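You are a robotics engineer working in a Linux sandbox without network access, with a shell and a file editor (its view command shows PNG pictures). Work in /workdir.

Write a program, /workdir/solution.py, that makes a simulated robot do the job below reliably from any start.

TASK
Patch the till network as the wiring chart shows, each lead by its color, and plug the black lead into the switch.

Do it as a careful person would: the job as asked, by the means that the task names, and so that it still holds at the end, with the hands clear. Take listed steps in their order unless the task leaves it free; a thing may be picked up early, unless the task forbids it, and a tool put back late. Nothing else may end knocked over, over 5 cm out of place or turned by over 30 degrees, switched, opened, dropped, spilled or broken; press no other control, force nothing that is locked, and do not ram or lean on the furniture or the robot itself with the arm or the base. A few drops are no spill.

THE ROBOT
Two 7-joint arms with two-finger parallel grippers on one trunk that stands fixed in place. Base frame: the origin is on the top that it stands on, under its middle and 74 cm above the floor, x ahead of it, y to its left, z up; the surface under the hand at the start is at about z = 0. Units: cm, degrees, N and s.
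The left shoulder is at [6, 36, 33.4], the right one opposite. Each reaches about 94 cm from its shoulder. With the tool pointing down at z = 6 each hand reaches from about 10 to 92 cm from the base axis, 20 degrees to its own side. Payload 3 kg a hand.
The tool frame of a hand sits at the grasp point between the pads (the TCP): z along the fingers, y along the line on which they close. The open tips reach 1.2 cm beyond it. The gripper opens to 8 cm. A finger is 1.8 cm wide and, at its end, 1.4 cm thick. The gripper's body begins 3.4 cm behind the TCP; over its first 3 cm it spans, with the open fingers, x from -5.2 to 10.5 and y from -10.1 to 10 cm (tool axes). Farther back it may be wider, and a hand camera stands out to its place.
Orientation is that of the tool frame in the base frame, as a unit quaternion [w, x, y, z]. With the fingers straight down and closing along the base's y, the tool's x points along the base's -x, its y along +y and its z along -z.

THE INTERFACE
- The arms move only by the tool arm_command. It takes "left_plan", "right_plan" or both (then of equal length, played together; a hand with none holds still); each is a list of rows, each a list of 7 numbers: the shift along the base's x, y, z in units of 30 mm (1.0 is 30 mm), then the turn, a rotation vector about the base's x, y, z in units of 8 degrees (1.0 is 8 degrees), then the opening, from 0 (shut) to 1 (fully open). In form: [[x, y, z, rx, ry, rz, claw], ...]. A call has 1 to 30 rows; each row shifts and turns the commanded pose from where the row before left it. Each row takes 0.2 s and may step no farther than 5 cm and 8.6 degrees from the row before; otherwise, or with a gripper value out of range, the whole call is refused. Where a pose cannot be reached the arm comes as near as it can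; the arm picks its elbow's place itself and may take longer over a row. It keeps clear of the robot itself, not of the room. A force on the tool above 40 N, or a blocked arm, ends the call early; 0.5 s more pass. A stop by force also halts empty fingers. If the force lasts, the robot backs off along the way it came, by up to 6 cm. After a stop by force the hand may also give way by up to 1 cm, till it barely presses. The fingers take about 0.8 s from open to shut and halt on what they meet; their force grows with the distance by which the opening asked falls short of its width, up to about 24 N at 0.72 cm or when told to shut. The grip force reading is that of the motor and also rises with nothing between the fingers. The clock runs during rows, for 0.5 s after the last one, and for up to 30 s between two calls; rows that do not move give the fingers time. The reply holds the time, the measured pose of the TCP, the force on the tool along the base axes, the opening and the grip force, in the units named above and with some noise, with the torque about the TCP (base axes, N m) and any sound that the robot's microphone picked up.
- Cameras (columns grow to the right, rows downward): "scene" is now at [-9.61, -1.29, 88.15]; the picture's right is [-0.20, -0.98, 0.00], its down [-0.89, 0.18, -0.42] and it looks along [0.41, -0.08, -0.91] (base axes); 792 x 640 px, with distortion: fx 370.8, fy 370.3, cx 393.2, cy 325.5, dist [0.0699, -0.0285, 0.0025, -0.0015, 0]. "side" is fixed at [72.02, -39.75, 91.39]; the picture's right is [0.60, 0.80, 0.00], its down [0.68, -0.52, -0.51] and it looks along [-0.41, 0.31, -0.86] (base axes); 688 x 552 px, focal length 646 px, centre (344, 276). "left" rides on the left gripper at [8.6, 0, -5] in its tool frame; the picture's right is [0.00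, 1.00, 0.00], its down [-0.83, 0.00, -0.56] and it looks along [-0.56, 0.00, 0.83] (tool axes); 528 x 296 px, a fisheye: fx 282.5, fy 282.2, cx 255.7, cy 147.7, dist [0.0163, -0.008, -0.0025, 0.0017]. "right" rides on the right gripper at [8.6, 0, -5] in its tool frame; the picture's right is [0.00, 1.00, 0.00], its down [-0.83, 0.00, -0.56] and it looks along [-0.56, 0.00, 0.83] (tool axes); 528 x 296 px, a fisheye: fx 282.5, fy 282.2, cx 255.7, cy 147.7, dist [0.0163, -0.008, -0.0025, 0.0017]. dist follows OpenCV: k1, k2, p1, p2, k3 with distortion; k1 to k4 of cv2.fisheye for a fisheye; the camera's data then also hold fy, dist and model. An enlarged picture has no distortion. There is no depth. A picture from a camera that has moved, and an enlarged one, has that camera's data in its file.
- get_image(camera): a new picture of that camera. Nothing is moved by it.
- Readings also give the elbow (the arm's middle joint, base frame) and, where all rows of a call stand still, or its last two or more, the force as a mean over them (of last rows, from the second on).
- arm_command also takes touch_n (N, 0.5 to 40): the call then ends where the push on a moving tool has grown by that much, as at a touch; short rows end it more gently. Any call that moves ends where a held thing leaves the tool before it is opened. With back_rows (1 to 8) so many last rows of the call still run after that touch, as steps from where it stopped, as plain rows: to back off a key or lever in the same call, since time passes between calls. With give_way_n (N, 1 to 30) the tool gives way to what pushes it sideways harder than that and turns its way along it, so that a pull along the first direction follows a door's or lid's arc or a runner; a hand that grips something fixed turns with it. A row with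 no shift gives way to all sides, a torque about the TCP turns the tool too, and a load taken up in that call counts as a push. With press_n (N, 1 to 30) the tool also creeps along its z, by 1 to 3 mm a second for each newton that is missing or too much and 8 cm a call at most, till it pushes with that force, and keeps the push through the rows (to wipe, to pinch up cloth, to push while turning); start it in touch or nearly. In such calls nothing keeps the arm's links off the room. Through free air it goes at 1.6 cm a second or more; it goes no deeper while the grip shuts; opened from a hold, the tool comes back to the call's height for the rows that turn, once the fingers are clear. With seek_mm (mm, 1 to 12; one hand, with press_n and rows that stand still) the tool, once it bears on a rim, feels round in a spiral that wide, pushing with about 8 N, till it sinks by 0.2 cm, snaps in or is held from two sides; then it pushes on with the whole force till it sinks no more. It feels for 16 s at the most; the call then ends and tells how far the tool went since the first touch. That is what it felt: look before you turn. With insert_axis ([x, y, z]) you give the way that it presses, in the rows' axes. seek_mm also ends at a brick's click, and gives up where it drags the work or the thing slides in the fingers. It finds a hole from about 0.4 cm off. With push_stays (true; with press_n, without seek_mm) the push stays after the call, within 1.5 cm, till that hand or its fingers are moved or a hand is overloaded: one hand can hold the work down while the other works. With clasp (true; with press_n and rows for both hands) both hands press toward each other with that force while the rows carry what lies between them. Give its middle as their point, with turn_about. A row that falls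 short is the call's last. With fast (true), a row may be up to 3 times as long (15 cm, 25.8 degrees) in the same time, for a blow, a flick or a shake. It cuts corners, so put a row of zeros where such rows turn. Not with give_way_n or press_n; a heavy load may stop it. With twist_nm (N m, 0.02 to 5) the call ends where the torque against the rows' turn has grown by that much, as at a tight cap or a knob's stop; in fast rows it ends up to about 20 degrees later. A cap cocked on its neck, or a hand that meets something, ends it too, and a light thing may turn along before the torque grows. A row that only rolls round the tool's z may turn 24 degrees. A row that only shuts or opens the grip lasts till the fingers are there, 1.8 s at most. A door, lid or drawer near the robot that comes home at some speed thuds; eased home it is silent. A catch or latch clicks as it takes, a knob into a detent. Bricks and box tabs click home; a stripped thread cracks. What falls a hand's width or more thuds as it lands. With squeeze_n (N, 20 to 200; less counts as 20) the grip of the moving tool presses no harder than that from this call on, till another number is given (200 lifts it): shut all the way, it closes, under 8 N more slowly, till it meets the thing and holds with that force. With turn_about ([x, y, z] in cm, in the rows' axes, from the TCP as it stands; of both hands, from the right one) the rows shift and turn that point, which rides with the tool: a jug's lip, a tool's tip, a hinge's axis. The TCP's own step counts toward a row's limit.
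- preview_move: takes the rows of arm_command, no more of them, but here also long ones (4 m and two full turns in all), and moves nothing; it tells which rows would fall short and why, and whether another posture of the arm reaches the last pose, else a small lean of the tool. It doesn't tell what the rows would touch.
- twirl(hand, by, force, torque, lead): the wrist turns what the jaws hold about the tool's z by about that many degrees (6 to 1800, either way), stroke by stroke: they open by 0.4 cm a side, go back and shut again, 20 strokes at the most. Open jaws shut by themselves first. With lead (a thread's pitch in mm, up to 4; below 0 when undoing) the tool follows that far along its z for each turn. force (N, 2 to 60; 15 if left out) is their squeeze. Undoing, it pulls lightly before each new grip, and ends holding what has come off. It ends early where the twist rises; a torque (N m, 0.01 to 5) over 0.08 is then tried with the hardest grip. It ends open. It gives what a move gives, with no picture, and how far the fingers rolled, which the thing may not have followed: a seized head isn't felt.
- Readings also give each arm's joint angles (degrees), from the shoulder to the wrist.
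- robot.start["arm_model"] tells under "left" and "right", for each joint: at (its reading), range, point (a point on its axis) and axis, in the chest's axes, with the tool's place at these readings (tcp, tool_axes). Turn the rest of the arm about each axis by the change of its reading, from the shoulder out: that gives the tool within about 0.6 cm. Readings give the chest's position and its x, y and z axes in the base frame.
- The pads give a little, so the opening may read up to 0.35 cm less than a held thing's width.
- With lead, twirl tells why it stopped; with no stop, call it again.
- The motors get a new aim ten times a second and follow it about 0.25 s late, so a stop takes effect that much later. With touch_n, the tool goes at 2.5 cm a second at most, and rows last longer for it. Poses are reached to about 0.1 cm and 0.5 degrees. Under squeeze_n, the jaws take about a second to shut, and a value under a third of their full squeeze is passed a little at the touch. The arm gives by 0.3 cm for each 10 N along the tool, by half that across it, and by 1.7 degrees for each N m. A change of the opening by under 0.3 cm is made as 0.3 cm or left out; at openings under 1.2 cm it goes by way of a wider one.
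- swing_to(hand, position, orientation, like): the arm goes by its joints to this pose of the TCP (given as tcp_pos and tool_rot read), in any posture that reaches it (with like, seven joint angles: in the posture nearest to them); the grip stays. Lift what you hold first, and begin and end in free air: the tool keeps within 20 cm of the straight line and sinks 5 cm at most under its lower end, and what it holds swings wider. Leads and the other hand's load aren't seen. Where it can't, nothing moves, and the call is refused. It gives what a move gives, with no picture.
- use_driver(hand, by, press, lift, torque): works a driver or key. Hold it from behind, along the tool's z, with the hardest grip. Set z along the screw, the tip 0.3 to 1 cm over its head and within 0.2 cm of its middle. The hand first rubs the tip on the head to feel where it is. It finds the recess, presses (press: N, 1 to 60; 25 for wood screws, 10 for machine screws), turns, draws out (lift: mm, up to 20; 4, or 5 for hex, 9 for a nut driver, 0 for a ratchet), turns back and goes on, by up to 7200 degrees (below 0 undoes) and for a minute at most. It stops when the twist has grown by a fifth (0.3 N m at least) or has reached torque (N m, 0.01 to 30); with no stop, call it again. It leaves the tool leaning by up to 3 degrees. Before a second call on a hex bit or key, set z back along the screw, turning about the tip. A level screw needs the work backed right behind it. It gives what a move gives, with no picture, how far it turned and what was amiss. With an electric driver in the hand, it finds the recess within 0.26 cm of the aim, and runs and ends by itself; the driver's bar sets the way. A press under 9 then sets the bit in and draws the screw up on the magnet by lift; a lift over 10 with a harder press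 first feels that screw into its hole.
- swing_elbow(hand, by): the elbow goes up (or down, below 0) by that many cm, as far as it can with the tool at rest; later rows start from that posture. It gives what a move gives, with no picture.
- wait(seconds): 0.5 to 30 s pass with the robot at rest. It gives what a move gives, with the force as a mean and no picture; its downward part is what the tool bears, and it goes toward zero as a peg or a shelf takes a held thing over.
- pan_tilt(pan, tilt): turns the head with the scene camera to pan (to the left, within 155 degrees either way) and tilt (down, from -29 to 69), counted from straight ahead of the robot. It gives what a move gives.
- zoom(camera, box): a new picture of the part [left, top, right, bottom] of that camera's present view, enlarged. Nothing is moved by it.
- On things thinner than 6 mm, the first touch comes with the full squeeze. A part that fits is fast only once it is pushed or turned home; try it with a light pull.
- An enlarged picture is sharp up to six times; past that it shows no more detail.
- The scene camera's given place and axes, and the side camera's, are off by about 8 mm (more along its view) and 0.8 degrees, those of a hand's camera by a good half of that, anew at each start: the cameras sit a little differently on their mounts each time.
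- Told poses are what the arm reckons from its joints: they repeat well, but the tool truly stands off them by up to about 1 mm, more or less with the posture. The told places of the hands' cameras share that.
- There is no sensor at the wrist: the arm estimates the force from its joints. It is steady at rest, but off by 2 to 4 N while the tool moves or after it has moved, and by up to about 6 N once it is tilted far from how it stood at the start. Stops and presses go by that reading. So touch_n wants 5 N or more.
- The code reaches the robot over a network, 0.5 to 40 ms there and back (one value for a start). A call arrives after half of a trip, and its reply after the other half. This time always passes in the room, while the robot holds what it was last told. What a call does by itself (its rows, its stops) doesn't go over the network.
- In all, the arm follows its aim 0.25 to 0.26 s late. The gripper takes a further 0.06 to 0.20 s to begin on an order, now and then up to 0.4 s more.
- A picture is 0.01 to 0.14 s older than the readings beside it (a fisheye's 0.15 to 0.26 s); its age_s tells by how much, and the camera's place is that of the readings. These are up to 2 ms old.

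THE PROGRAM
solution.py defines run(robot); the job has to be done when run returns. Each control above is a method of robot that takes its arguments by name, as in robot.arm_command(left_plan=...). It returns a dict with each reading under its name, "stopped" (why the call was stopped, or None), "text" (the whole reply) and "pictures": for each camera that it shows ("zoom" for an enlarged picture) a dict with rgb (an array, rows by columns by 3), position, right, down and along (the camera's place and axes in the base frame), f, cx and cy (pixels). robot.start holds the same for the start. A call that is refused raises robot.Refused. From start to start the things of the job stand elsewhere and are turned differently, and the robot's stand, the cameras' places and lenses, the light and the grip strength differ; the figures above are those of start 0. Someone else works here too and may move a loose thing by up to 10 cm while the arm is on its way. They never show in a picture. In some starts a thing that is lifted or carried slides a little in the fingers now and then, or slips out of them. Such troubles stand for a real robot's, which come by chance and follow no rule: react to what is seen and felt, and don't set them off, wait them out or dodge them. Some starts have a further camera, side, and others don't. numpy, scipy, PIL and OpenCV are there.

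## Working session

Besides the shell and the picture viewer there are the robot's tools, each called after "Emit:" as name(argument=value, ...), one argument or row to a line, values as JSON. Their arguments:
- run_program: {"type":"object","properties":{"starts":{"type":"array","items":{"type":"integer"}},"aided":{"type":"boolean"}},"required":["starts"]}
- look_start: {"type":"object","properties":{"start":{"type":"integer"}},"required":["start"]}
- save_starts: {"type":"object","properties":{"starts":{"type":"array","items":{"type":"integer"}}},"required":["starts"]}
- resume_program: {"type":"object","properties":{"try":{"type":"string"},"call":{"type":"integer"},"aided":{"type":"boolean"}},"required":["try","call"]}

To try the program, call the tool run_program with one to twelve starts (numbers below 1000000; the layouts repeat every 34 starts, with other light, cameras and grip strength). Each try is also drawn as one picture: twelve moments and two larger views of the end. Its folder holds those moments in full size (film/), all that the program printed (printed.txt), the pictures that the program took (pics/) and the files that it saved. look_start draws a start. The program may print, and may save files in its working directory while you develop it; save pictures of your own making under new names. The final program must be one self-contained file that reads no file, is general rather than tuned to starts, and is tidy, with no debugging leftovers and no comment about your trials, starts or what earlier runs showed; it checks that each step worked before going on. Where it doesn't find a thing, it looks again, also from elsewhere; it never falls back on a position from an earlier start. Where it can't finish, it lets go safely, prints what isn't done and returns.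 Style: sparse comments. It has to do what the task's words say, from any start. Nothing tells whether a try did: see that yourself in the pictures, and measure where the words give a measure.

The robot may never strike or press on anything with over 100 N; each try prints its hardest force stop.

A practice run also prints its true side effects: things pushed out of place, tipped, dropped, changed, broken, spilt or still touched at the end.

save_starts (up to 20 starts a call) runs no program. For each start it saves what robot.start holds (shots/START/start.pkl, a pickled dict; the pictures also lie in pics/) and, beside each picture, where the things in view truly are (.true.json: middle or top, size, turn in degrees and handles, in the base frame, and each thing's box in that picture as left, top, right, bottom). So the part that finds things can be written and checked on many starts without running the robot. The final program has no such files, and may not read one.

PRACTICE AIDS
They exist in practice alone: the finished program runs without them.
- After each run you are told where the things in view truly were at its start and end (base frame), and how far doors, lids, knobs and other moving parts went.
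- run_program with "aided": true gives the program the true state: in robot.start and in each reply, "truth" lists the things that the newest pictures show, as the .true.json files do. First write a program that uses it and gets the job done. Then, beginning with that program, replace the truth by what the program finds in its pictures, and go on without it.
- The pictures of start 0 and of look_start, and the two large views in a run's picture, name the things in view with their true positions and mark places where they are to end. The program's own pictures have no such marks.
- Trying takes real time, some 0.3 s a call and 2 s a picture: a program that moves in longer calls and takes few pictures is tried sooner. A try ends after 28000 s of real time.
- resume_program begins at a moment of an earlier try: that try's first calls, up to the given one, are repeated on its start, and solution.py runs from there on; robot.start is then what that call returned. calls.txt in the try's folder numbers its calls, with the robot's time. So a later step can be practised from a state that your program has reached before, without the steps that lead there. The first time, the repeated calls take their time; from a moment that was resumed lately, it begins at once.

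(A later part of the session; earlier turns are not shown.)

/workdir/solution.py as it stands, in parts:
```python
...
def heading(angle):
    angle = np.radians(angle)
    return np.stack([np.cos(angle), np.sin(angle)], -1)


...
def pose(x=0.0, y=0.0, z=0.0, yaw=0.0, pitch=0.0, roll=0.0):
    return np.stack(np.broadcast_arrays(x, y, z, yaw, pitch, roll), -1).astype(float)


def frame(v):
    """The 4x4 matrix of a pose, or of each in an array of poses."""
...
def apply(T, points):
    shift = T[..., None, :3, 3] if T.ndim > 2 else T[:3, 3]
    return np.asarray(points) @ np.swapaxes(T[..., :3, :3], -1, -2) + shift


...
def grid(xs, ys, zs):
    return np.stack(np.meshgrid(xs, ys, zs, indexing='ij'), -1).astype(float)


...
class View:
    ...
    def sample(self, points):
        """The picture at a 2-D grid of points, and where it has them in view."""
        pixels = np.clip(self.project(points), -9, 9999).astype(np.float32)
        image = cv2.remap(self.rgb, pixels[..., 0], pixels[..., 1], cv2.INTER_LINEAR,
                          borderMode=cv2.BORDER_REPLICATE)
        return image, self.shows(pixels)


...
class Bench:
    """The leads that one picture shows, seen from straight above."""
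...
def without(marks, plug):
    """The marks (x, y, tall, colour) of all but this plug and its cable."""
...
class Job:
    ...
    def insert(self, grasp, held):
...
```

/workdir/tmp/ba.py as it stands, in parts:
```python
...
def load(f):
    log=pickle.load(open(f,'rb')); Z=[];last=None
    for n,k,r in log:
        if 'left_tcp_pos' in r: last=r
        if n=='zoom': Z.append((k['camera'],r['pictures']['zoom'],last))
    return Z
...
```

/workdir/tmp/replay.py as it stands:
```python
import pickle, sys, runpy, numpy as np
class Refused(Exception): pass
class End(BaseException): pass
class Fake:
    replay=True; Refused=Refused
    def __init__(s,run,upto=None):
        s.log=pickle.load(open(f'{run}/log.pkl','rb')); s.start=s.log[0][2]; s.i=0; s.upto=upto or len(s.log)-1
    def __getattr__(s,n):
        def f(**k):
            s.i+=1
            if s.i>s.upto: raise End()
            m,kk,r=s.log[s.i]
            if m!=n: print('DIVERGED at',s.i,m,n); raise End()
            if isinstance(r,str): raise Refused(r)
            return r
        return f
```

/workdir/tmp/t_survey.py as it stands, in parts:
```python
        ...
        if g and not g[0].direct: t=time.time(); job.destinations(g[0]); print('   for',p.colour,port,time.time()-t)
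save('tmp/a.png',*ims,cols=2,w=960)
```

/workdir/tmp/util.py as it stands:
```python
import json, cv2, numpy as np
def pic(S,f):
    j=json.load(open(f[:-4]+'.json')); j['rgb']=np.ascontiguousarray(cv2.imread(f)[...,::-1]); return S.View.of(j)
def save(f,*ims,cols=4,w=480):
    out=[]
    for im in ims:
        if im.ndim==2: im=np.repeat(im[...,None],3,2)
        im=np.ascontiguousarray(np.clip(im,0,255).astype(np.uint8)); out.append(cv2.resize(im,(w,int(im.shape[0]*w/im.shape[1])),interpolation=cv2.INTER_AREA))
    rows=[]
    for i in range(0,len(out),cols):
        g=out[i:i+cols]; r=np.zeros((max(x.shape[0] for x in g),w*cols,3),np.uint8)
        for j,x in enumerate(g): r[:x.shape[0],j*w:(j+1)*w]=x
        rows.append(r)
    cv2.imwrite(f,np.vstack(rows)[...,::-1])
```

```bash
cd /workdir; cut -c1-230 runs/014_start0/printed.txt | grep -v 'option\|plan \|down'
```

```text
[24 26s] adjust 17 17 0.002 [39.49 17.06 -0.01 -0.03  0.    0.  ] [-0.01  0.01 -0.01] [-0.    0.   -0.   -0.    0.   -0.    0.33  0.28 -0.63  0.38  0.29  0.03] 0.014
[39 49s] adjust 33 33 0.002 [39.52 17.03 -0.01 -0.03  0.    0.  ] [-0.01  0.02  0.  ] [ 0.23 -0.41 -0.69  0.19  0.1   0.31  0.31  0.3  -0.61  0.38  0.27  0.03] 0.026
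[43 56s] scene fix 8 [ 0.14 -0.04 -0.28  0.49  0.    0.57] 0.42
[44 56s] plugged set() home set()
[44 56s] DO green 1 plug right [-15.72   9.94   1.51 102.68  14.     0.  ] True
[49 68s]    fit [-16.55  12.23   0.7  104.21   0.     0.  ] [-16.39  11.57   0.74 104.35  -1.91   1.61] 0.895 err [-0.02 -0.08  0.02  0.32 -1.91]
[52 69s]    fit [-16.59  12.47   0.7  103.18   0.     0.  ] [-16.41  11.6    0.69 103.52  -1.31   0.72] 1.0 err [-0.04 -0.04 -0.02 -0.5  -1.31]
[56 73s]    width 1.42
[58 75s]    held [  1.53   0.02  -1.67   0.3  -10.82   0.22] 1.0 1.42 [-16.28  11.13   5.26 103.91   3.09   0.12] err [-0.01 -0.01  0.14 -0.12  3.09]
[62 80s]    held [ 1.76 -0.08 -1.86  0.02 -8.85  0.64] 0.97 1.41 [-4.61 -4.55  3.32 -0.08  1.82  0.41] err [ 0.1  -0.02 -0.1  -0.11  0.82]
[63 81s] destinations [(array([-9.  , 12.  , 88.52]), np.float64(1.5), np.True_, np.float64(1.0)), (array([-11.  ,  10.  , 103.52]), np.float64(2.2), np.True_, np.float64(0.93))]
[71 96s] plugged set() home set()
[71 96s] DO green 1 plug right [-8.74 10.52  1.33 90.    0.    0.  ] True
[76 104s]    fit [-8.98 12.42  0.7  89.17  0.    0.  ] [-9.   12.05  0.72 89.06 -4.19  1.8 ] 0.982 err [ 0.02 -0.01 -0.09  0.04  0.81]
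[79 106s]    fit [-9.   12.55  0.7  89.31  0.    0.  ] [-8.99 12.03  0.68 88.42 -5.42  0.6 ] 1.0 err [ 0.03 -0.03 -0.13 -0.61 -0.42]
the green lead cannot be taken that way; looking again
[83 115s] plugged set() home set()
[83 115s] DO green 1 plug left [ -8.68  10.66   1.71  90.19 -10.     5.  ] True
[87 123s]    fit [-9.02 12.07  0.7  89.27  0.    0.  ] [-9.   11.89  0.66 88.93 -3.32  1.8 ] 0.973 err [ 0.02 -0.18 -0.15 -0.09  1.68]
the green lead cannot be taken that way; looking again
[90 128s] plugged set() home set()
[90 128s] DO green 1 plug right [-8.68 10.53  1.33 89.55  0.    0.  ] True
[95 137s]    fit [-8.98 12.36  0.7  88.82  0.    0.  ] [-9.01 12.02  0.72 89.13 -5.2   2.35] 0.964 err [ 0.   -0.05 -0.09  0.1  -0.2 ]
[98 138s]    fit [-9.02 12.61  0.7  89.31  0.    0.  ] [-9.01 12.04  0.68 88.33 -5.04  0.45] 1.0 err [ 0.01 -0.03 -0.13 -0.69 -0.04]
the green lead cannot be taken that way; looking again
[102 147s] plugged set() home set()
[102 147s] DO green 1 plug left [ -8.68  10.51   1.58 -90.38   0.    -5.  ] False
[106 155s]    fit [-8.96 11.73  0.7  88.75  0.    0.  ] [-8.96 11.63  0.68 88.83  2.54  0.21] 0.824 err [ 0.05 -0.43 -0.13 -0.19  7.54]
[109 157s]    fit [-9.01 11.67  0.7  89.51  0.    0.  ] [-8.97 11.42  0.67 88.62  3.74 -1.64] 0.819 err [ 0.04 -0.64 -0.14 -0.41  8.74]
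[113 161s]    width 1.42
[114 163s] destinations [(array([-15.  ,   4.  , 103.62]), np.float64(2.6), np.True_, np.float64(1.0)), (array([-15.  ,   4.  ,  88.62]), np.float64(3.1), np.True_, np.float64(0.96))]
[122 176s] plugged set() home set()
[122 176s] DO green 1 plug right [-14.48   3.17   1.33 104.64   0.     0.  ] True
[127 184s]    fit [-15.32   5.07   0.7  105.73   0.     0.  ] [-15.23   4.73   0.74 105.88  -2.94   1.83] 1.0 err [-0.05 -0.01  0.02  0.85 -0.94]
[130 186s]    fit [-15.34   5.21   0.7  105.41   0.     0.  ] [-15.21   4.77   0.68 105.15  -2.42   0.23] 1.0 err [-0.04  0.02 -0.03  0.13 -0.42]
[134 190s]    width 1.42
[136 192s]    held [ 1.67 -0.03 -1.19  0.03 -3.45  0.25] 1.0 1.42 [-15.2    4.78   5.34 104.93  -3.43   0.41] err [-0.02  0.04 -0.07 -0.1  -1.43]
[140 198s]    held [ 1.75 -0.1  -1.19 -0.2  -2.52  2.33] 1.0 1.42 [-4.68 -4.46  3.42 -0.41  0.92  2.01] err [ 0.04 -0.12  0.01 -0.43 -0.08]
   # 143 stopped in row 5 (right hand): it sank and bears again, or is held from two sides ['heard: snap']
[143 207s]    push ['the right tool went since the first touch: [1.14, -0.03, 0.1]']
[143 207s]    depth 1.465 pitch 0 True [ 1.96 -0.01  0.05 -0.29 -3.31  0.85] [-1.4  0.6 -0.8] err [ 0.11 -0.07 -0.07 -0.28 -3.31]
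[148 215s] plugged {8, 1} home {1}
[148 215s] DO green 4 drag left [ -2.55 -43.     2.62   0.     5.     0.  ] False
[153 225s]    fit [ -1.99 -43.91   0.7  -66.62   0.     0.  ] [ -2.24 -43.85   0.74 -68.48  -1.33  -4.98] 0.991 err [-0.06 -0.06  0.02 -0.5  -1.33]
[156 227s]    fit [ -1.94 -43.92   0.7  -66.67   0.     0.  ] [ -2.2  -43.85   0.73 -68.09  -0.03   0.15] 1.0 err [-0.03 -0.07  0.01 -0.12 -0.03]
[165 242s] plugged {1} home {1}
[165 242s] DO red 2 plug right [-7.42  3.92  1.77 65.96  0.   -9.  ] True
[170 251s]    fit [-6.63  5.61  0.7  64.67  0.    0.  ] [-6.78  5.42  0.69 65.78 -2.35  0.33] 1.0 err [-0.01  0.01 -0.03 -0.24 -2.35]
[173 252s]    fit [-6.54  5.74  0.7  63.17  0.    0.  ] [-6.81  5.41  0.69 65.84 -0.5  -0.71] 0.991 err [-0.03 -0.01 -0.03 -0.19 -0.5 ]
[177 257s]    width 1.46
[179 259s]    held [ 1.67  0.03 -1.16  0.18 -0.88  3.36] 0.971 1.46 [-7.1   5.54  5.32 65.92 -1.   -5.45] err [-0.02  0.03 -0.09 -0.11 -1.  ]
[183 263s]    held [ 1.73 -0.06 -1.15 -0.23 -0.66  3.62] 1.0 1.46 [-4.78 -8.89  3.39 -0.56  0.28  0.31] err [ 0.04 -0.05 -0.02 -0.58 -0.72]
   # 186 stopped in row 5 (right hand): it sank and bears again, or is held from two sides ['heard: snap']
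[186 274s]    push ['the right tool went since the first touch: [0.62, -0.03, 0.04]']
[186 274s]    depth 1.366 pitch 0 True [ 1.87 -0.01  0.05  0.63 -2.16  0.31] [-3.1  1.4  0.1] err [ 0.04 -0.07 -0.03 -0.39 -0.16]
[191 282s] plugged {1, 2} home {1, 2}
[191 282s] DO green 4 cable left [-10.56 -30.86   1.26 -64.33   0.     0.  ] False
[203 296s]    width 0.43
[204 298s] destinations [(array([-11.  , -26.  , -73.33]), np.float64(8.6), np.True_, np.float64(0.74)), (array([-11.  , -28.  , -73.33]), np.float64(8.7), np.True_, np.float64(0.67))]
[212 312s] plugged {1, 2} home {1, 2}
[212 312s] DO red 7 plug left [-10.55 -39.66   1.33 -64.11   0.     0.  ] True
[217 320s]    fit [ -9.78 -41.2    0.7  -63.64   0.     0.  ] [ -9.96 -40.9    0.71 -64.89  -3.3   -2.07] 0.937 err [ 0.08 -0.02 -0.   -0.92 -3.3 ]
[220 322s]    fit [ -9.74 -41.39   0.7  -64.52   0.     0.  ] [ -9.95 -40.94   0.72 -64.44   0.54  -1.07] 1.0 err [ 0.09 -0.07  0.   -0.46  0.54]
[224 326s]    width 1.46
[226 328s]    held [ 2.29  0.14 -1.19  0.7  -2.24  4.88] 0.883 1.46 [ -9.53 -41.44   5.28 -63.8   -2.24   4.88] err [ 0.4  -0.57 -0.63  0.18 -2.24]
[230 333s]    held [ 1.9  -0.12 -0.71 -0.36  2.31  1.45] 0.94 1.46 [ -5.24 -37.16   3.92  -0.72   4.54  -3.58] err [ 0.26 -0.12 -0.1   0.25  2.54]
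   # 233 stopped in row 5 (left hand): it sank and bears again, or is held from two sides ['heard: snap']
[233 342s]    push ['the left tool went since the first touch: [0.91, -0.02, -0.03]']
[233 342s]    depth 1.576 pitch 0 True [ 2.08 -0.09 -0.1  -0.16 -0.2   1.67] [-2.2 -0.2  0.3] err [ 0.26 -0.12 -0.12 -0.25  1.79]
[238 350s] plugged {1, 2, 7} home {1, 2, 7}
[238 350s] DO yellow 0 plug right [-22.9   -0.89   1.33 100.71   0.     0.  ] True
[243 358s]    fit [-23.53   1.31   0.7  100.92   0.     0.  ] [-23.5    1.15   0.54 101.28   0.36   0.66] 0.954 err [-0.07  0.1  -0.18  0.26  0.36]
[246 360s]    fit [-23.58   1.65   0.7   99.83   0.     0.  ] [-23.48   1.01   0.69 100.94  -1.03   0.7 ] 1.0 err [-0.05 -0.04 -0.02 -0.09 -1.03]
[250 364s]    width 1.44
[252 367s]    held [ 2.01 -0.02 -1.08  0.47 -2.44  0.24] 0.922 1.44 [-23.51   1.21   5.65 101.15   4.66   0.25] err [-0.08  0.46 -0.16  0.12  4.66]
[256 372s]    held [ 2.18 -0.09 -1.13  0.28 -0.99 -0.47] 0.97 1.44 [-4.69 -0.15  3.36 -0.15  1.41 -0.47] err [ 0.53 -0.12 -0.35 -0.18  5.41]
   # 259 stopped in row 5 (right hand): it sank and bears again, or is held from two sides []
[259 379s]    push ['the right tool went since the first touch: [0.82, 0.03, -0.15]']
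[259 379s]    depth 1.464 pitch 0 False [ 1.96  0.01 -0.24  0.31 -1.34 -0.25] [-0.3  2.5 -0.9] err [ 0.56 -0.06 -0.41  0.28  1.66]
[264 389s] plugged {0, 1, 2, 7} home {1, 2, 7}
[268 394s]    in port [-0.55  0.02  0.22  0.09 -1.66 -0.33] 1.0
   # 272 stopped in row 5 (left hand): it sank and bears again, or is held from two sides []
[272 405s]    push ['the left tool went since the first touch: [0.12, 0.07, 0.0]']
[276 411s] plugged {0, 1, 2, 7} home {1, 2, 7}
[280 416s]    in port [-0.45  0.02  0.13 -1.01 -3.24  0.19] 1.0
   # 284 stopped in row 5 (left hand): it sank and bears again, or is held from two sides ['heard: snap']
[284 425s]    push ['the left tool went since the first touch: [0.33, 0.05, 0.01]']
[288 431s] plugged {0, 1, 2, 7} home {0, 1, 2, 7}
[288 431s] DO yellow 6 plug left [-15.42 -37.04   1.33 -80.58   0.     0.  ] True
[293 439s]    fit [-15.23 -38.83   0.7  -81.62   0.     0.  ] [-15.27 -38.62   0.56 -81.92  -2.03  -0.65] 0.886 err [ 0.15 -0.09 -0.16  0.05 -2.03]
[296 442s]    fit [-15.2  -39.08   0.7  -82.08   0.     0.  ] [-15.26 -38.55   0.72 -81.63   0.06  -0.6 ] 1.0 err [ 0.16 -0.02  0.01  0.35  0.06]
[300 446s]    width 1.46
[302 448s]    held [ 1.76  0.15 -0.69  0.13  2.04  0.46] 0.913 1.46 [-15.11 -38.68   5.82 -81.81   2.19   0.29] err [ 0.1  -0.25 -0.09  0.16  2.19]
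[306 453s]    held [ 1.72 -0.12 -0.62 -0.61  9.99  1.65] 0.981 1.44 [ -4.81 -33.04   3.43  -0.64   7.93   1.28] err [ 0.2  -0.11  0.01 -0.67  2.93]
   # 309 stopped in row 5 (left hand): it sank and bears again, or is held from two sides ['heard: snap']
[309 464s]    push ['the left tool went since the first touch: [0.91, -0.08, -0.06]']
[309 464s]    depth 1.384 pitch 0 True [ 1.88 -0.15 -0.05  1.   -0.91  1.93] [-2.6 -0.   0.5] err [ 0.16 -0.16 -0.19 -0.36  1.08]
[314 473s] plugged {0, 1, 2, 6, 7} home {0, 1, 2, 6, 7}
[314 473s] DO black 8 plug right [ -9.44 -54.7    1.47  25.88 -10.     0.  ] True
[318 478s]    fit [ -7.98 -53.7    0.7   28.39   0.     0.  ] [ -8.14 -53.77   0.84  28.6    1.41  -0.34] 0.739 err [0.14 0.03 0.12 0.57 1.41]
the black lead cannot be taken that way; looking again
[325 484s] plugged {0, 1, 2, 6, 7} home {0, 1, 2, 6, 7}
[325 484s] DO black 8 plug left [ -9.41 -54.68   1.47  25.63 -10.     0.  ] True
[330 493s]    fit [ -8.06 -53.77   0.7   28.18   0.     0.  ] [ -8.25 -53.84   0.85  28.6   -0.16   0.2 ] 0.741 err [ 0.03 -0.04  0.13  0.57 -0.16]
[333 495s]    fit [ -7.87 -53.67   0.7   28.65   0.     0.  ] [ -8.22 -53.85   0.69  28.29  -4.03   0.34] 0.841 err [ 0.06 -0.05 -0.02  0.27 -4.03]
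[337 499s]    width 1.44
[339 501s]    held [ 1.64 -0.14 -0.53 -0.32  8.6   1.07] 0.958 1.44 [ -7.81 -53.78   5.68  28.16  -1.3    1.16] err [ 0.07 -0.07 -0.03  0.13 -1.3 ]
[343 507s]    held [ 1.7  -0.06 -0.56 -0.15 10.11  0.92] 0.92 1.44 [ -4.47 -42.71   3.38   0.22   1.51  -0.22] err [ 0.03 -0.08  0.07  0.19 -1.49]
   # 346 stopped in row 5 (left hand): it sank and bears again, or is held from two sides ['heard: snap']
[346 514s]    push ['the left tool went since the first touch: [0.59, 0.01, 0.08]']
[346 514s]    depth 1.08 pitch 0 True [ 1.58 -0.03  0.07 -0.1  -2.06  0.67] [-2.5 -0.4  1. ] err [ 0.14 -0.07 -0.   -0.25 -2.06]
[351 523s] plugged {0, 1, 2, 6, 7, 8} home {0, 1, 2, 6, 7, 8}
Not done: green in PORT 1
real 642 cpu 39 calls 352
```

```bash
cd /workdir; grep 'plan \|down\|option' runs/014_start0/printed.txt | cut -c1-170 | head -90; cat > tmp/rp.py <<'E'
"""replay run up to call N; draws the last Bench"""
import sys; sys.path.insert(0,'tmp'); sys.path.insert(0,'.')
from replay import *
import solution as S
from solution import *
from util import *
import io, contextlib
run=sys.argv[1]; calls=list(map(int,sys.argv[2:])); ims=[]
r=Fake('runs/'+run,max(calls)+3)
B0=S.Bench.__init__; G0=S.Job.grasps
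def binit(s,view,xs,ys,cell,pl): B0(s,view,xs,ys,cell,pl); s.im=view.sample(grid(np.arange(*xs,cell),np.arange(*ys,cell),[.6])[:,:,0])[0]; S.LAST=s
def grasps(job,plug,port,marks):
    g=G0(job,plug,port,marks)
    if r.i in calls:
        B=S.LAST; k=4 if B.cell<.12 else 2; im=cv2.resize(B.im,None,fx=k,fy=k); px=lambda p:(((np.array(p)[...,:2]-B.corner)/B.cell+.5)*k)[...,::-1].astype(np.int32)
        for m in without(marks,plug): cv2.circle(im,tuple(px(m)),1,(255,0,255) if m[2] else (0,0,255),-1)
        cv2.polylines(im,[px(plug.cable)],False,(255,255,255),1); cv2.arrowedLine(im,tuple(px(plug.pose)),tuple(px(plug.pose[:2]+1.3*heading(plug.pose[3]))),(0,0,0),2)
        for x in g[:1]:
            cv2.polylines(im,[px(apply(frame(x.hand),[[-.9,y,-1.2] for y in (-x.opening/2-1.4,x.opening/2+1.4)]+[[.9,y,-1.2] for y in (x.opening/2+1.4,-x.opening/2-1.4)]))],True,(0,255,255),1)
        im=im[::-1,::-1].copy(); cv2.putText(im,f'{r.i} {plug.colour} {port}',(5,25),0,.9,(255,255,255),2); ims.append(im)
        print(r.i,plug.colour,port,[(round(x.cost,1),x.kind,x.arm.name,x.hand.round(1).tolist()) for x in g[:3]],file=sys.stderr)
    return g
S.Bench.__init__=binit; S.Job.grasps=grasps
try:
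    with contextlib.redirect_stdout(io.StringIO()) as out: S.run(r)
except End: pass
print(out.getvalue()[-300:])
save('tmp/a.png',*ims,cols=min(3,len(ims)),w=1560//min(3,len(ims)))
E
python tmp/rp.py 014_start0 52 79 87 130 173 318 2>&1 | cut -c1-260; python - <<'E'
import pickle
L=pickle.load(open('/workdir/runs/014_start0/log.pkl','rb'))
for i in list(range(79,84))+list(range(318,324)):
    if L[i][0]=='preview_move': print(i,L[i][2]['text'])
E
```

```text
[44 56s]    option 16.7 yellow 0 [-23.23   0.68 102.22] plug right [-22.89  -0.89   1.33 102.22   0.     0.  ] 3.0 True
[44 56s]    option 20.9 yellow 6 [-12.9  -47.03 -77.58] plug left [-13.19 -45.46   1.58 -77.58   0.    -5.  ] 3.0 True
[44 56s]    option 3.4 green 1 [-16.1   11.63 102.68] plug right [-15.72   9.94   1.51 102.68  14.     0.  ] 3.0 True
[44 56s]    option 7.4 green 4 [ -4.15 -35.92 -83.54] plug left [ -4.56 -34.36   1.95 -83.54   0.    13.  ] 3.0 True
[44 56s]    option 11.6 red 2 [-6.6   5.33 65.4 ] plug right [-7.38  3.93  1.77 65.4   0.   -9.  ] 3.0 True
[44 56s]    option 13.6 red 7 [ -8.99 -42.65 -78.39] plug left [ -9.41 -41.1    2.1  -78.39   0.     5.  ] 3.0 True
[50 68s]    plan plug [-15.96   9.88   1.6  104.35  14.     0.  ] 3.0 6.543
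[53 69s]    plan plug [-15.97   9.78   2.06 103.52  14.     0.  ] 3.0 8.103
[55 72s]    down [ 0.04 -0.    0.03  0.08 -0.17  0.07] [-0.6 -0.6 -0.3]
[71 96s]    option 16.5 yellow 0 [-23.09   0.58 100.  ] plug right [-22.81  -0.99   1.33 100.     0.     0.  ] 3.0 True
[71 96s]    option 20.9 yellow 6 [-12.9  -47.03 -77.  ] plug left [-13.2  -45.46   1.58 -77.     0.    -5.  ] 3.0 True
[71 96s]    option 1.7 green 1 [-8.74 12.12 90.  ] plug right [-8.74 10.52  1.33 90.    0.    0.  ] 3.0 True
[71 96s]    option 12.5 green 4 [ -3.83 -36.85 -79.81] drag left [ -4.16 -35.62   2.62   0.     5.     0.  ] 0.0 False
[71 96s]    option 11.9 red 2 [-6.61  5.5  67.5 ] plug right [-7.32  4.06  2.1  67.5   0.   -5.  ] 3.0 True
[71 96s]    option 13.6 red 7 [ -9.01 -42.67 -78.87] plug left [ -9.42 -41.12   2.1  -78.87   0.     5.  ] 3.0 True
[77 104s]    plan plug [-9.03 10.46  1.99 89.06  0.    0.  ] 3.0 6.05
[83 115s]    option 16.7 yellow 0 [-23.18   0.74 101.15] plug right [-22.87  -0.83   1.33 101.15   0.     0.  ] 3.0 True
[83 115s]    option 20.9 yellow 6 [-12.89 -47.02 -76.91] plug left [-13.2  -45.45   1.58 -76.91   0.    -5.  ] 3.0 True
[83 115s]    option 5.4 green 1 [-8.75 12.12 90.19] plug left [ -8.68  10.66   1.71  90.19 -10.     5.  ] 3.0 True
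[83 115s]    option 12.5 green 4 [ -3.83 -36.86 -80.18] drag left [ -4.15 -35.63   2.62   0.     5.     0.  ] 0.0 False
[83 115s]    option 11.9 red 2 [-6.61  5.42 67.5 ] plug right [-7.32  3.98  2.1  67.5   0.   -5.  ] 3.0 True
[83 115s]    option 13.6 red 7 [ -8.98 -42.63 -78.45] plug left [ -9.4  -41.08   2.1  -78.45   0.     5.  ] 3.0 True
[90 128s]    option 16.6 yellow 0 [-23.19   0.65 101.  ] plug right [-22.88  -0.92   1.33 101.     0.     0.  ] 3.0 True
[90 128s]    option 20.9 yellow 6 [-12.87 -47.02 -76.72] plug left [-13.18 -45.45   1.58 -76.72   0.    -5.  ] 3.0 True
[90 128s]    option 6.7 green 1 [-8.66 12.13 89.55] plug right [-8.68 10.53  1.33 89.55  0.    0.  ] 3.0 True
[90 128s]    option 7.5 green 4 [ -3.82 -36.85 -80.  ] plug left [ -4.33 -35.31   1.95 -80.     0.    13.  ] 3.0 True
[90 128s]    option 11.9 red 2 [-6.57  5.46 67.  ] plug right [-7.28  4.03  2.1  67.    0.   -5.  ] 3.0 True
[90 128s]    option 13.6 red 7 [ -8.97 -42.63 -78.55] plug left [ -9.39 -41.09   2.1  -78.55   0.     5.  ] 3.0 True
[96 137s]    plan plug [-9.04 10.42  1.5  89.13  0.    0.  ] 3.0 10.0
[102 147s]    option 16.6 yellow 0 [-23.19   0.61 101.87] plug right [-22.86  -0.95   1.33 101.87   0.     0.  ] 3.0 True
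[102 147s]    option 20.9 yellow 6 [-12.9  -47.02 -77.58] plug left [-13.19 -45.44   1.58 -77.58   0.    -5.  ] 3.0 True
[102 147s]    option 7.2 green 1 [-8.73 12.11 89.62] plug left [ -8.68  10.51   1.58 -90.38   0.    -5.  ] 3.0 False
[102 147s]    option 12.4 green 4 [ -3.83 -36.85 -80.  ] drag left [ -4.16 -35.62   2.62   0.     5.     0.  ] 0.0 False
[102 147s]    option 11.9 red 2 [-6.61  5.42 67.5 ] plug right [-7.32  3.98  2.1  67.5   0.   -5.  ] 3.0 True
[102 147s]    option 13.6 red 7 [ -8.98 -42.64 -78.5 ] plug left [ -9.4  -41.09   2.1  -78.5    0.     5.  ] 3.0 True
[107 155s]    plan plug [ -8.93  10.04   1.58 -91.17   0.    -5.  ] 3.0 10.829
[110 157s]    plan plug [ -8.94   9.83   1.58 -91.38   0.    -5.  ] 3.0 10.923
[112 160s]    down [ 0.03 -0.07  0.07  0.18 -0.19  0.05] [-0.1 -0.8  1.3]
[122 176s]    option 16.4 yellow 0 [-23.02   0.4  100.  ] plug right [-22.74  -1.18   1.33 100.     0.     0.  ] 3.0 True
[122 176s]    option 20.9 yellow 6 [-12.9  -47.04 -77.29] plug left [-13.2  -45.47   1.58 -77.29   0.    -5.  ] 3.0 True
[122 176s]    option 0.5 green 1 [-14.88   4.72 104.64] plug right [-14.48   3.17   1.33 104.64   0.     0.  ] 3.0 True
[122 176s]    option 8.8 green 4 [ -2.89 -42.96 -76.88] plug left [ -3.48 -41.46   1.95 -76.88   0.    13.  ] 3.0 True
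[122 176s]    option 11.6 red 2 [-6.63  5.31 65.77] plug right [-7.41  3.9   1.77 65.77  0.   -9.  ] 3.0 True
[122 176s]    option 13.6 red 7 [ -8.98 -42.65 -78.49] plug left [ -9.4  -41.1    2.1  -78.49   0.     5.  ] 3.0 True
[128 184s]    plan plug [-14.79   3.19   1.97 105.88   0.     0.  ] 3.0 6.05
[131 186s]    plan plug [-14.8    3.22   1.9  105.15   0.     0.  ] 3.0 6.05
[133 190s]    down [ 0.02  0.02 -0.    0.24  0.02  0.16] [ 0.3  1.1 -0.6]
[148 215s]    option 16.6 yellow 0 [-23.17   0.59 101.43] plug right [-22.86  -0.97   1.33 101.43   0.     0.  ] 3.0 True
[148 215s]    option 20.9 yellow 6 [-12.9  -47.03 -77.  ] plug left [-13.2  -45.46   1.58 -77.     0.    -5.  ] 3.0 True
[148 215s]    option 11.5 green 4 [ -1.91 -44.13 -65.  ] drag left [ -2.55 -43.     2.62   0.     5.     0.  ] 0.0 False
[148 215s]    option 11.6 red 2 [-6.65  5.33 65.96] plug right [-7.42  3.92  1.77 65.96  0.   -9.  ] 3.0 True
[148 215s]    option 13.6 red 7 [ -8.99 -42.65 -78.44] plug left [ -9.4  -41.1    2.1  -78.44   0.     5.  ] 3.0 True
[154 225s]    plan drag [ -2.8  -42.68   2.69   0.     5.     0.  ] 0.0 13.5
[157 227s]    plan drag [ -2.77 -42.69   2.65   0.     5.     0.  ] 0.0 13.5
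[159 230s]    down [-0.01 -0.01  0.11  0.25 -0.18  0.22] [-1.2  0.9  3.4]
[165 242s]    option 16.7 yellow 0 [-23.24   0.68 102.63] plug right [-22.89  -0.88   1.33 102.63   0.     0.  ] 3.0 True
[165 242s]    option 20.9 yellow 6 [-12.9  -47.03 -77.  ] plug left [-13.2  -45.46   1.58 -77.     0.    -5.  ] 3.0 True
[165 242s]    option 12.0 green 4 [ -6.34 -44.45 -74.42] drag left [ -6.78 -43.24   2.62   0.     5.     0.  ] 0.0 False
[165 242s]    option 11.6 red 2 [-6.65  5.33 65.96] plug right [-7.42  3.92  1.77 65.96  0.   -9.  ] 3.0 True
[165 242s]    option 19.6 red 7 [ -9.09 -42.55 -79.63] drag left [ -9.42 -41.32   2.62   0.     5.     0.  ] 0.0 False
[171 251s]    plan plug [-7.56  4.02  1.82 65.78  0.   -9.  ] 3.0 7.328
[174 252s]    plan plug [-7.58  4.    1.77 65.84  0.   -9.  ] 3.0 7.328
[176 256s]    down [-0.03 -0.04 -0.03  0.03 -0.1   0.19] [ 2.1  1.2 -0.1]
[191 282s]    option 16.7 yellow 0 [-23.2    0.68 100.71] plug right [-22.9   -0.89   1.33 100.71   0.     0.  ] 3.0 True
[191 282s]    option 20.9 yellow 6 [-12.88 -47.02 -76.94] plug left [-13.18 -45.44   1.58 -76.94   0.    -5.  ] 3.0 True
[191 282s]    option 11.3 green 4 [ -6.29 -44.41 -73.33] cable left [-10.56 -30.86   1.26 -64.33   0.     0.  ] 2.0 False
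[191 282s]    option 17.0 red 7 [ -8.07 -44.53 -56.9 ] cable left [-11.43 -39.28   1.26 -58.4    0.     0.  ] 2.0 False
[197 290s]    plan cable [-11.93 -27.13   1.26 -77.97   0.     0.  ] 2.0 10.2
[200 292s]    plan cable [-12.01 -26.13   1.26 -83.2    0.     0.  ] 2.0 9.714
[202 295s]    down [-0.04  0.    0.02 -0.13 -0.    0.  ] [ 0.4 -0.9  2.1]
[212 312s]    option 8.6 yellow 0 [-23.22   0.64 101.43] plug right [-22.9   -0.93   1.33 101.43   0.     0.  ] 3.0 True
[212 312s]    option 12.9 yellow 6 [-12.89 -47.03 -76.94] plug left [-13.19 -45.46   1.58 -76.94   0.    -5.  ] 3.0 True
[212 312s]    option 3.0 red 7 [ -9.85 -41.1  -64.11] plug left [-10.55 -39.66   1.33 -64.11   0.     0.  ] 3.0 True
[218 320s]    plan plug [-10.64 -39.45   1.43 -64.89   0.     0.  ] 3.0 5.0
[221 322s]    plan plug [-10.64 -39.5    1.33 -64.44   0.     0.  ] 3.0 5.0
[223 325s]    down [ 0.01  0.07 -0.06 -0.06 -0.    0.  ] [ 0.1 -1.4  2. ]
[238 350s]    option 0.7 yellow 0 [-23.2    0.68 100.71] plug right [-22.9   -0.89   1.33 100.71   0.     0.  ] 3.0 True
[238 350s]    option 4.9 yellow 6 [-12.9  -47.03 -77.  ] plug left [-13.2  -45.46   1.58 -77.     0.    -5.  ] 3.0 True
[244 358s]    plan plug [-23.17  -0.49   1.43 101.28   7.     0.  ] 3.0 6.036
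[247 360s]    plan plug [-23.17  -0.62   1.45 100.94   7.     0.  ] 3.0 5.7
[249 363s]    down [ 0.08  0.04 -0.08  0.22 -0.07  0.06] [-1.3 -0.   0.4]
[288 431s]    option 3.0 yellow 6 [-15.15 -38.61 -80.58] plug left [-15.42 -37.04   1.33 -80.58   0.     0.  ] 3.0 True
[294 439s]    plan plug [-15.49 -37.04   1.33 -81.92   0.     0.  ] 3.0 5.0
[297 442s]    plan plug [-15.49 -36.97   1.35 -81.63   0.     0.  ] 3.0 5.0
[299 445s]    down [ 0.02 -0.01 -0.01 -0.32  0.15 -0.17] [ 0.4 -0.2  1.2]
[314 473s]    option 4.5 black 8 [ -8.08 -54.04  25.88] plug right [ -9.44 -54.7    1.47  25.88 -10.     0.  ] 3.0 True
[325 484s]    option 5.7 black 8 [ -8.05 -54.03  25.63] plug left [ -9.41 -54.68   1.47  25.63 -10.     0.  ] 3.0 True
[331 493s]    plan plug [ -9.57 -54.56   1.62  28.6  -10.     0.  ] 3.0 7.561
[334 495s]    plan plug [ -9.55 -54.57   1.57  28.29 -10.     0.  ] 3.0 7.571
[336 498s]    down [-0.03  0.04  0.    0.21  0.1   0.15] [ 0.1 -1.3  0.5]
52 green 1 [(np.float64(6.5), 'cable', 'right', [-14.9, 5.4, 1.3, 105.9, 0.0, 0.0]), (np.float64(6.6), 'cable', 'right', [-14.5, 4.2, 1.3, 107.0, 0.0, 0.0]), (np.float64(6.9), 'cable', 'right', [-14.2, 3.3, 1.3, 108.7, 0.0, 0.0])]
79 green 1 [(np.float64(6.3), 'cable', 'right', [-9.1, 7.3, 1.3, 88.6, 0.0, 0.0]), (np.float64(7.8), 'cable', 'right', [-9.1, 7.6, 1.4, 88.6, -12.0, 0.0]), (np.float64(8.0), 'cable', 'right', [-9.2, 7.3, 1.5, 88.6, 0.0, -5.0])]
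87 green 1 [(np.float64(6.3), 'cable', 'right', [-9.2, 6.8, 1.3, 87.8, 0.0, 0.0]), (np.float64(7.8), 'cable', 'right', [-9.2, 7.1, 1.4, 87.8, -12.0, 0.0]), (np.float64(8.0), 'cable', 'right', [-9.3, 6.8, 1.5, 87.8, 0.0, -5.0])]
130 green 1 [(np.float64(6.0), 'cable', 'right', [-13.7, -0.8, 1.3, 105.3, 0.0, 0.0]), (np.float64(6.1), 'plug', 'right', [-14.8, 3.2, 1.9, 105.2, 0.0, 0.0]), (np.float64(6.3), 'cable', 'right', [-13.9, 0.2, 1.3, 105.4, 0.0, 0.0])]
173 red 2 [(np.float64(4.3), 'plug', 'left', [-7.6, 4.0, 2.1, 65.8, 0.0, -5.0]), (np.float64(4.9), 'plug', 'left', [-7.6, 4.0, 2.1, 65.8, 0.0, -5.0]), (np.float64(6.3), 'plug', 'right', [-7.6, 4.0, 1.8, 245.8, 0.0, 9.0])]
318 black 8 [(np.float64(2.6), 'plug', 'left', [-9.5, -54.5, 1.6, 28.6, -10.0, 0.0]), (np.float64(3.3), 'plug', 'left', [-9.5, -54.5, 1.6, 28.6, -10.0, 0.0]), (np.float64(3.3), 'plug', 'left', [-9.4, -54.5, 1.8, 28.6, -10.0, 0.0])]
9.44 -54.7    1.47  25.88 -10.     0.  ] 3.0 True
[314 473s] DO black 8 plug right [ -9.44 -54.7    1.47  25.88 -10.     0.  ] True
[318 478s]    fit [ -7.98 -53.7    0.7   28.39   0.     0.  ] [ -8.14 -53.77   0.84  28.6    1.41  -0.34] 0.739 err [0.14 0.03 0.12 0.57 1.41]
real 32 cpu 33 calls 322

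319 right hand would fall short: row 3, 4 (row 3: the arm would meet the robot's body; short by 2.6 cm and 0.0 degrees; another posture of the arm reaches the last pose)
320 right hand would fall short: row 3, 4 (row 3: the arm would meet the robot's body; short by 2.6 cm and 0.0 degrees; another posture of the arm reaches the last pose)
321 right hand would fall short: row 3, 4 (row 3: the arm would meet the robot's body; short by 2.4 cm and 0.0 degrees; another posture of the arm reaches the last pose)
322 right hand would fall short: row 3, 4 (row 3: the arm would meet the robot's body; short by 0.8 cm and 0.0 degrees; another posture of the arm reaches the last pose)
```

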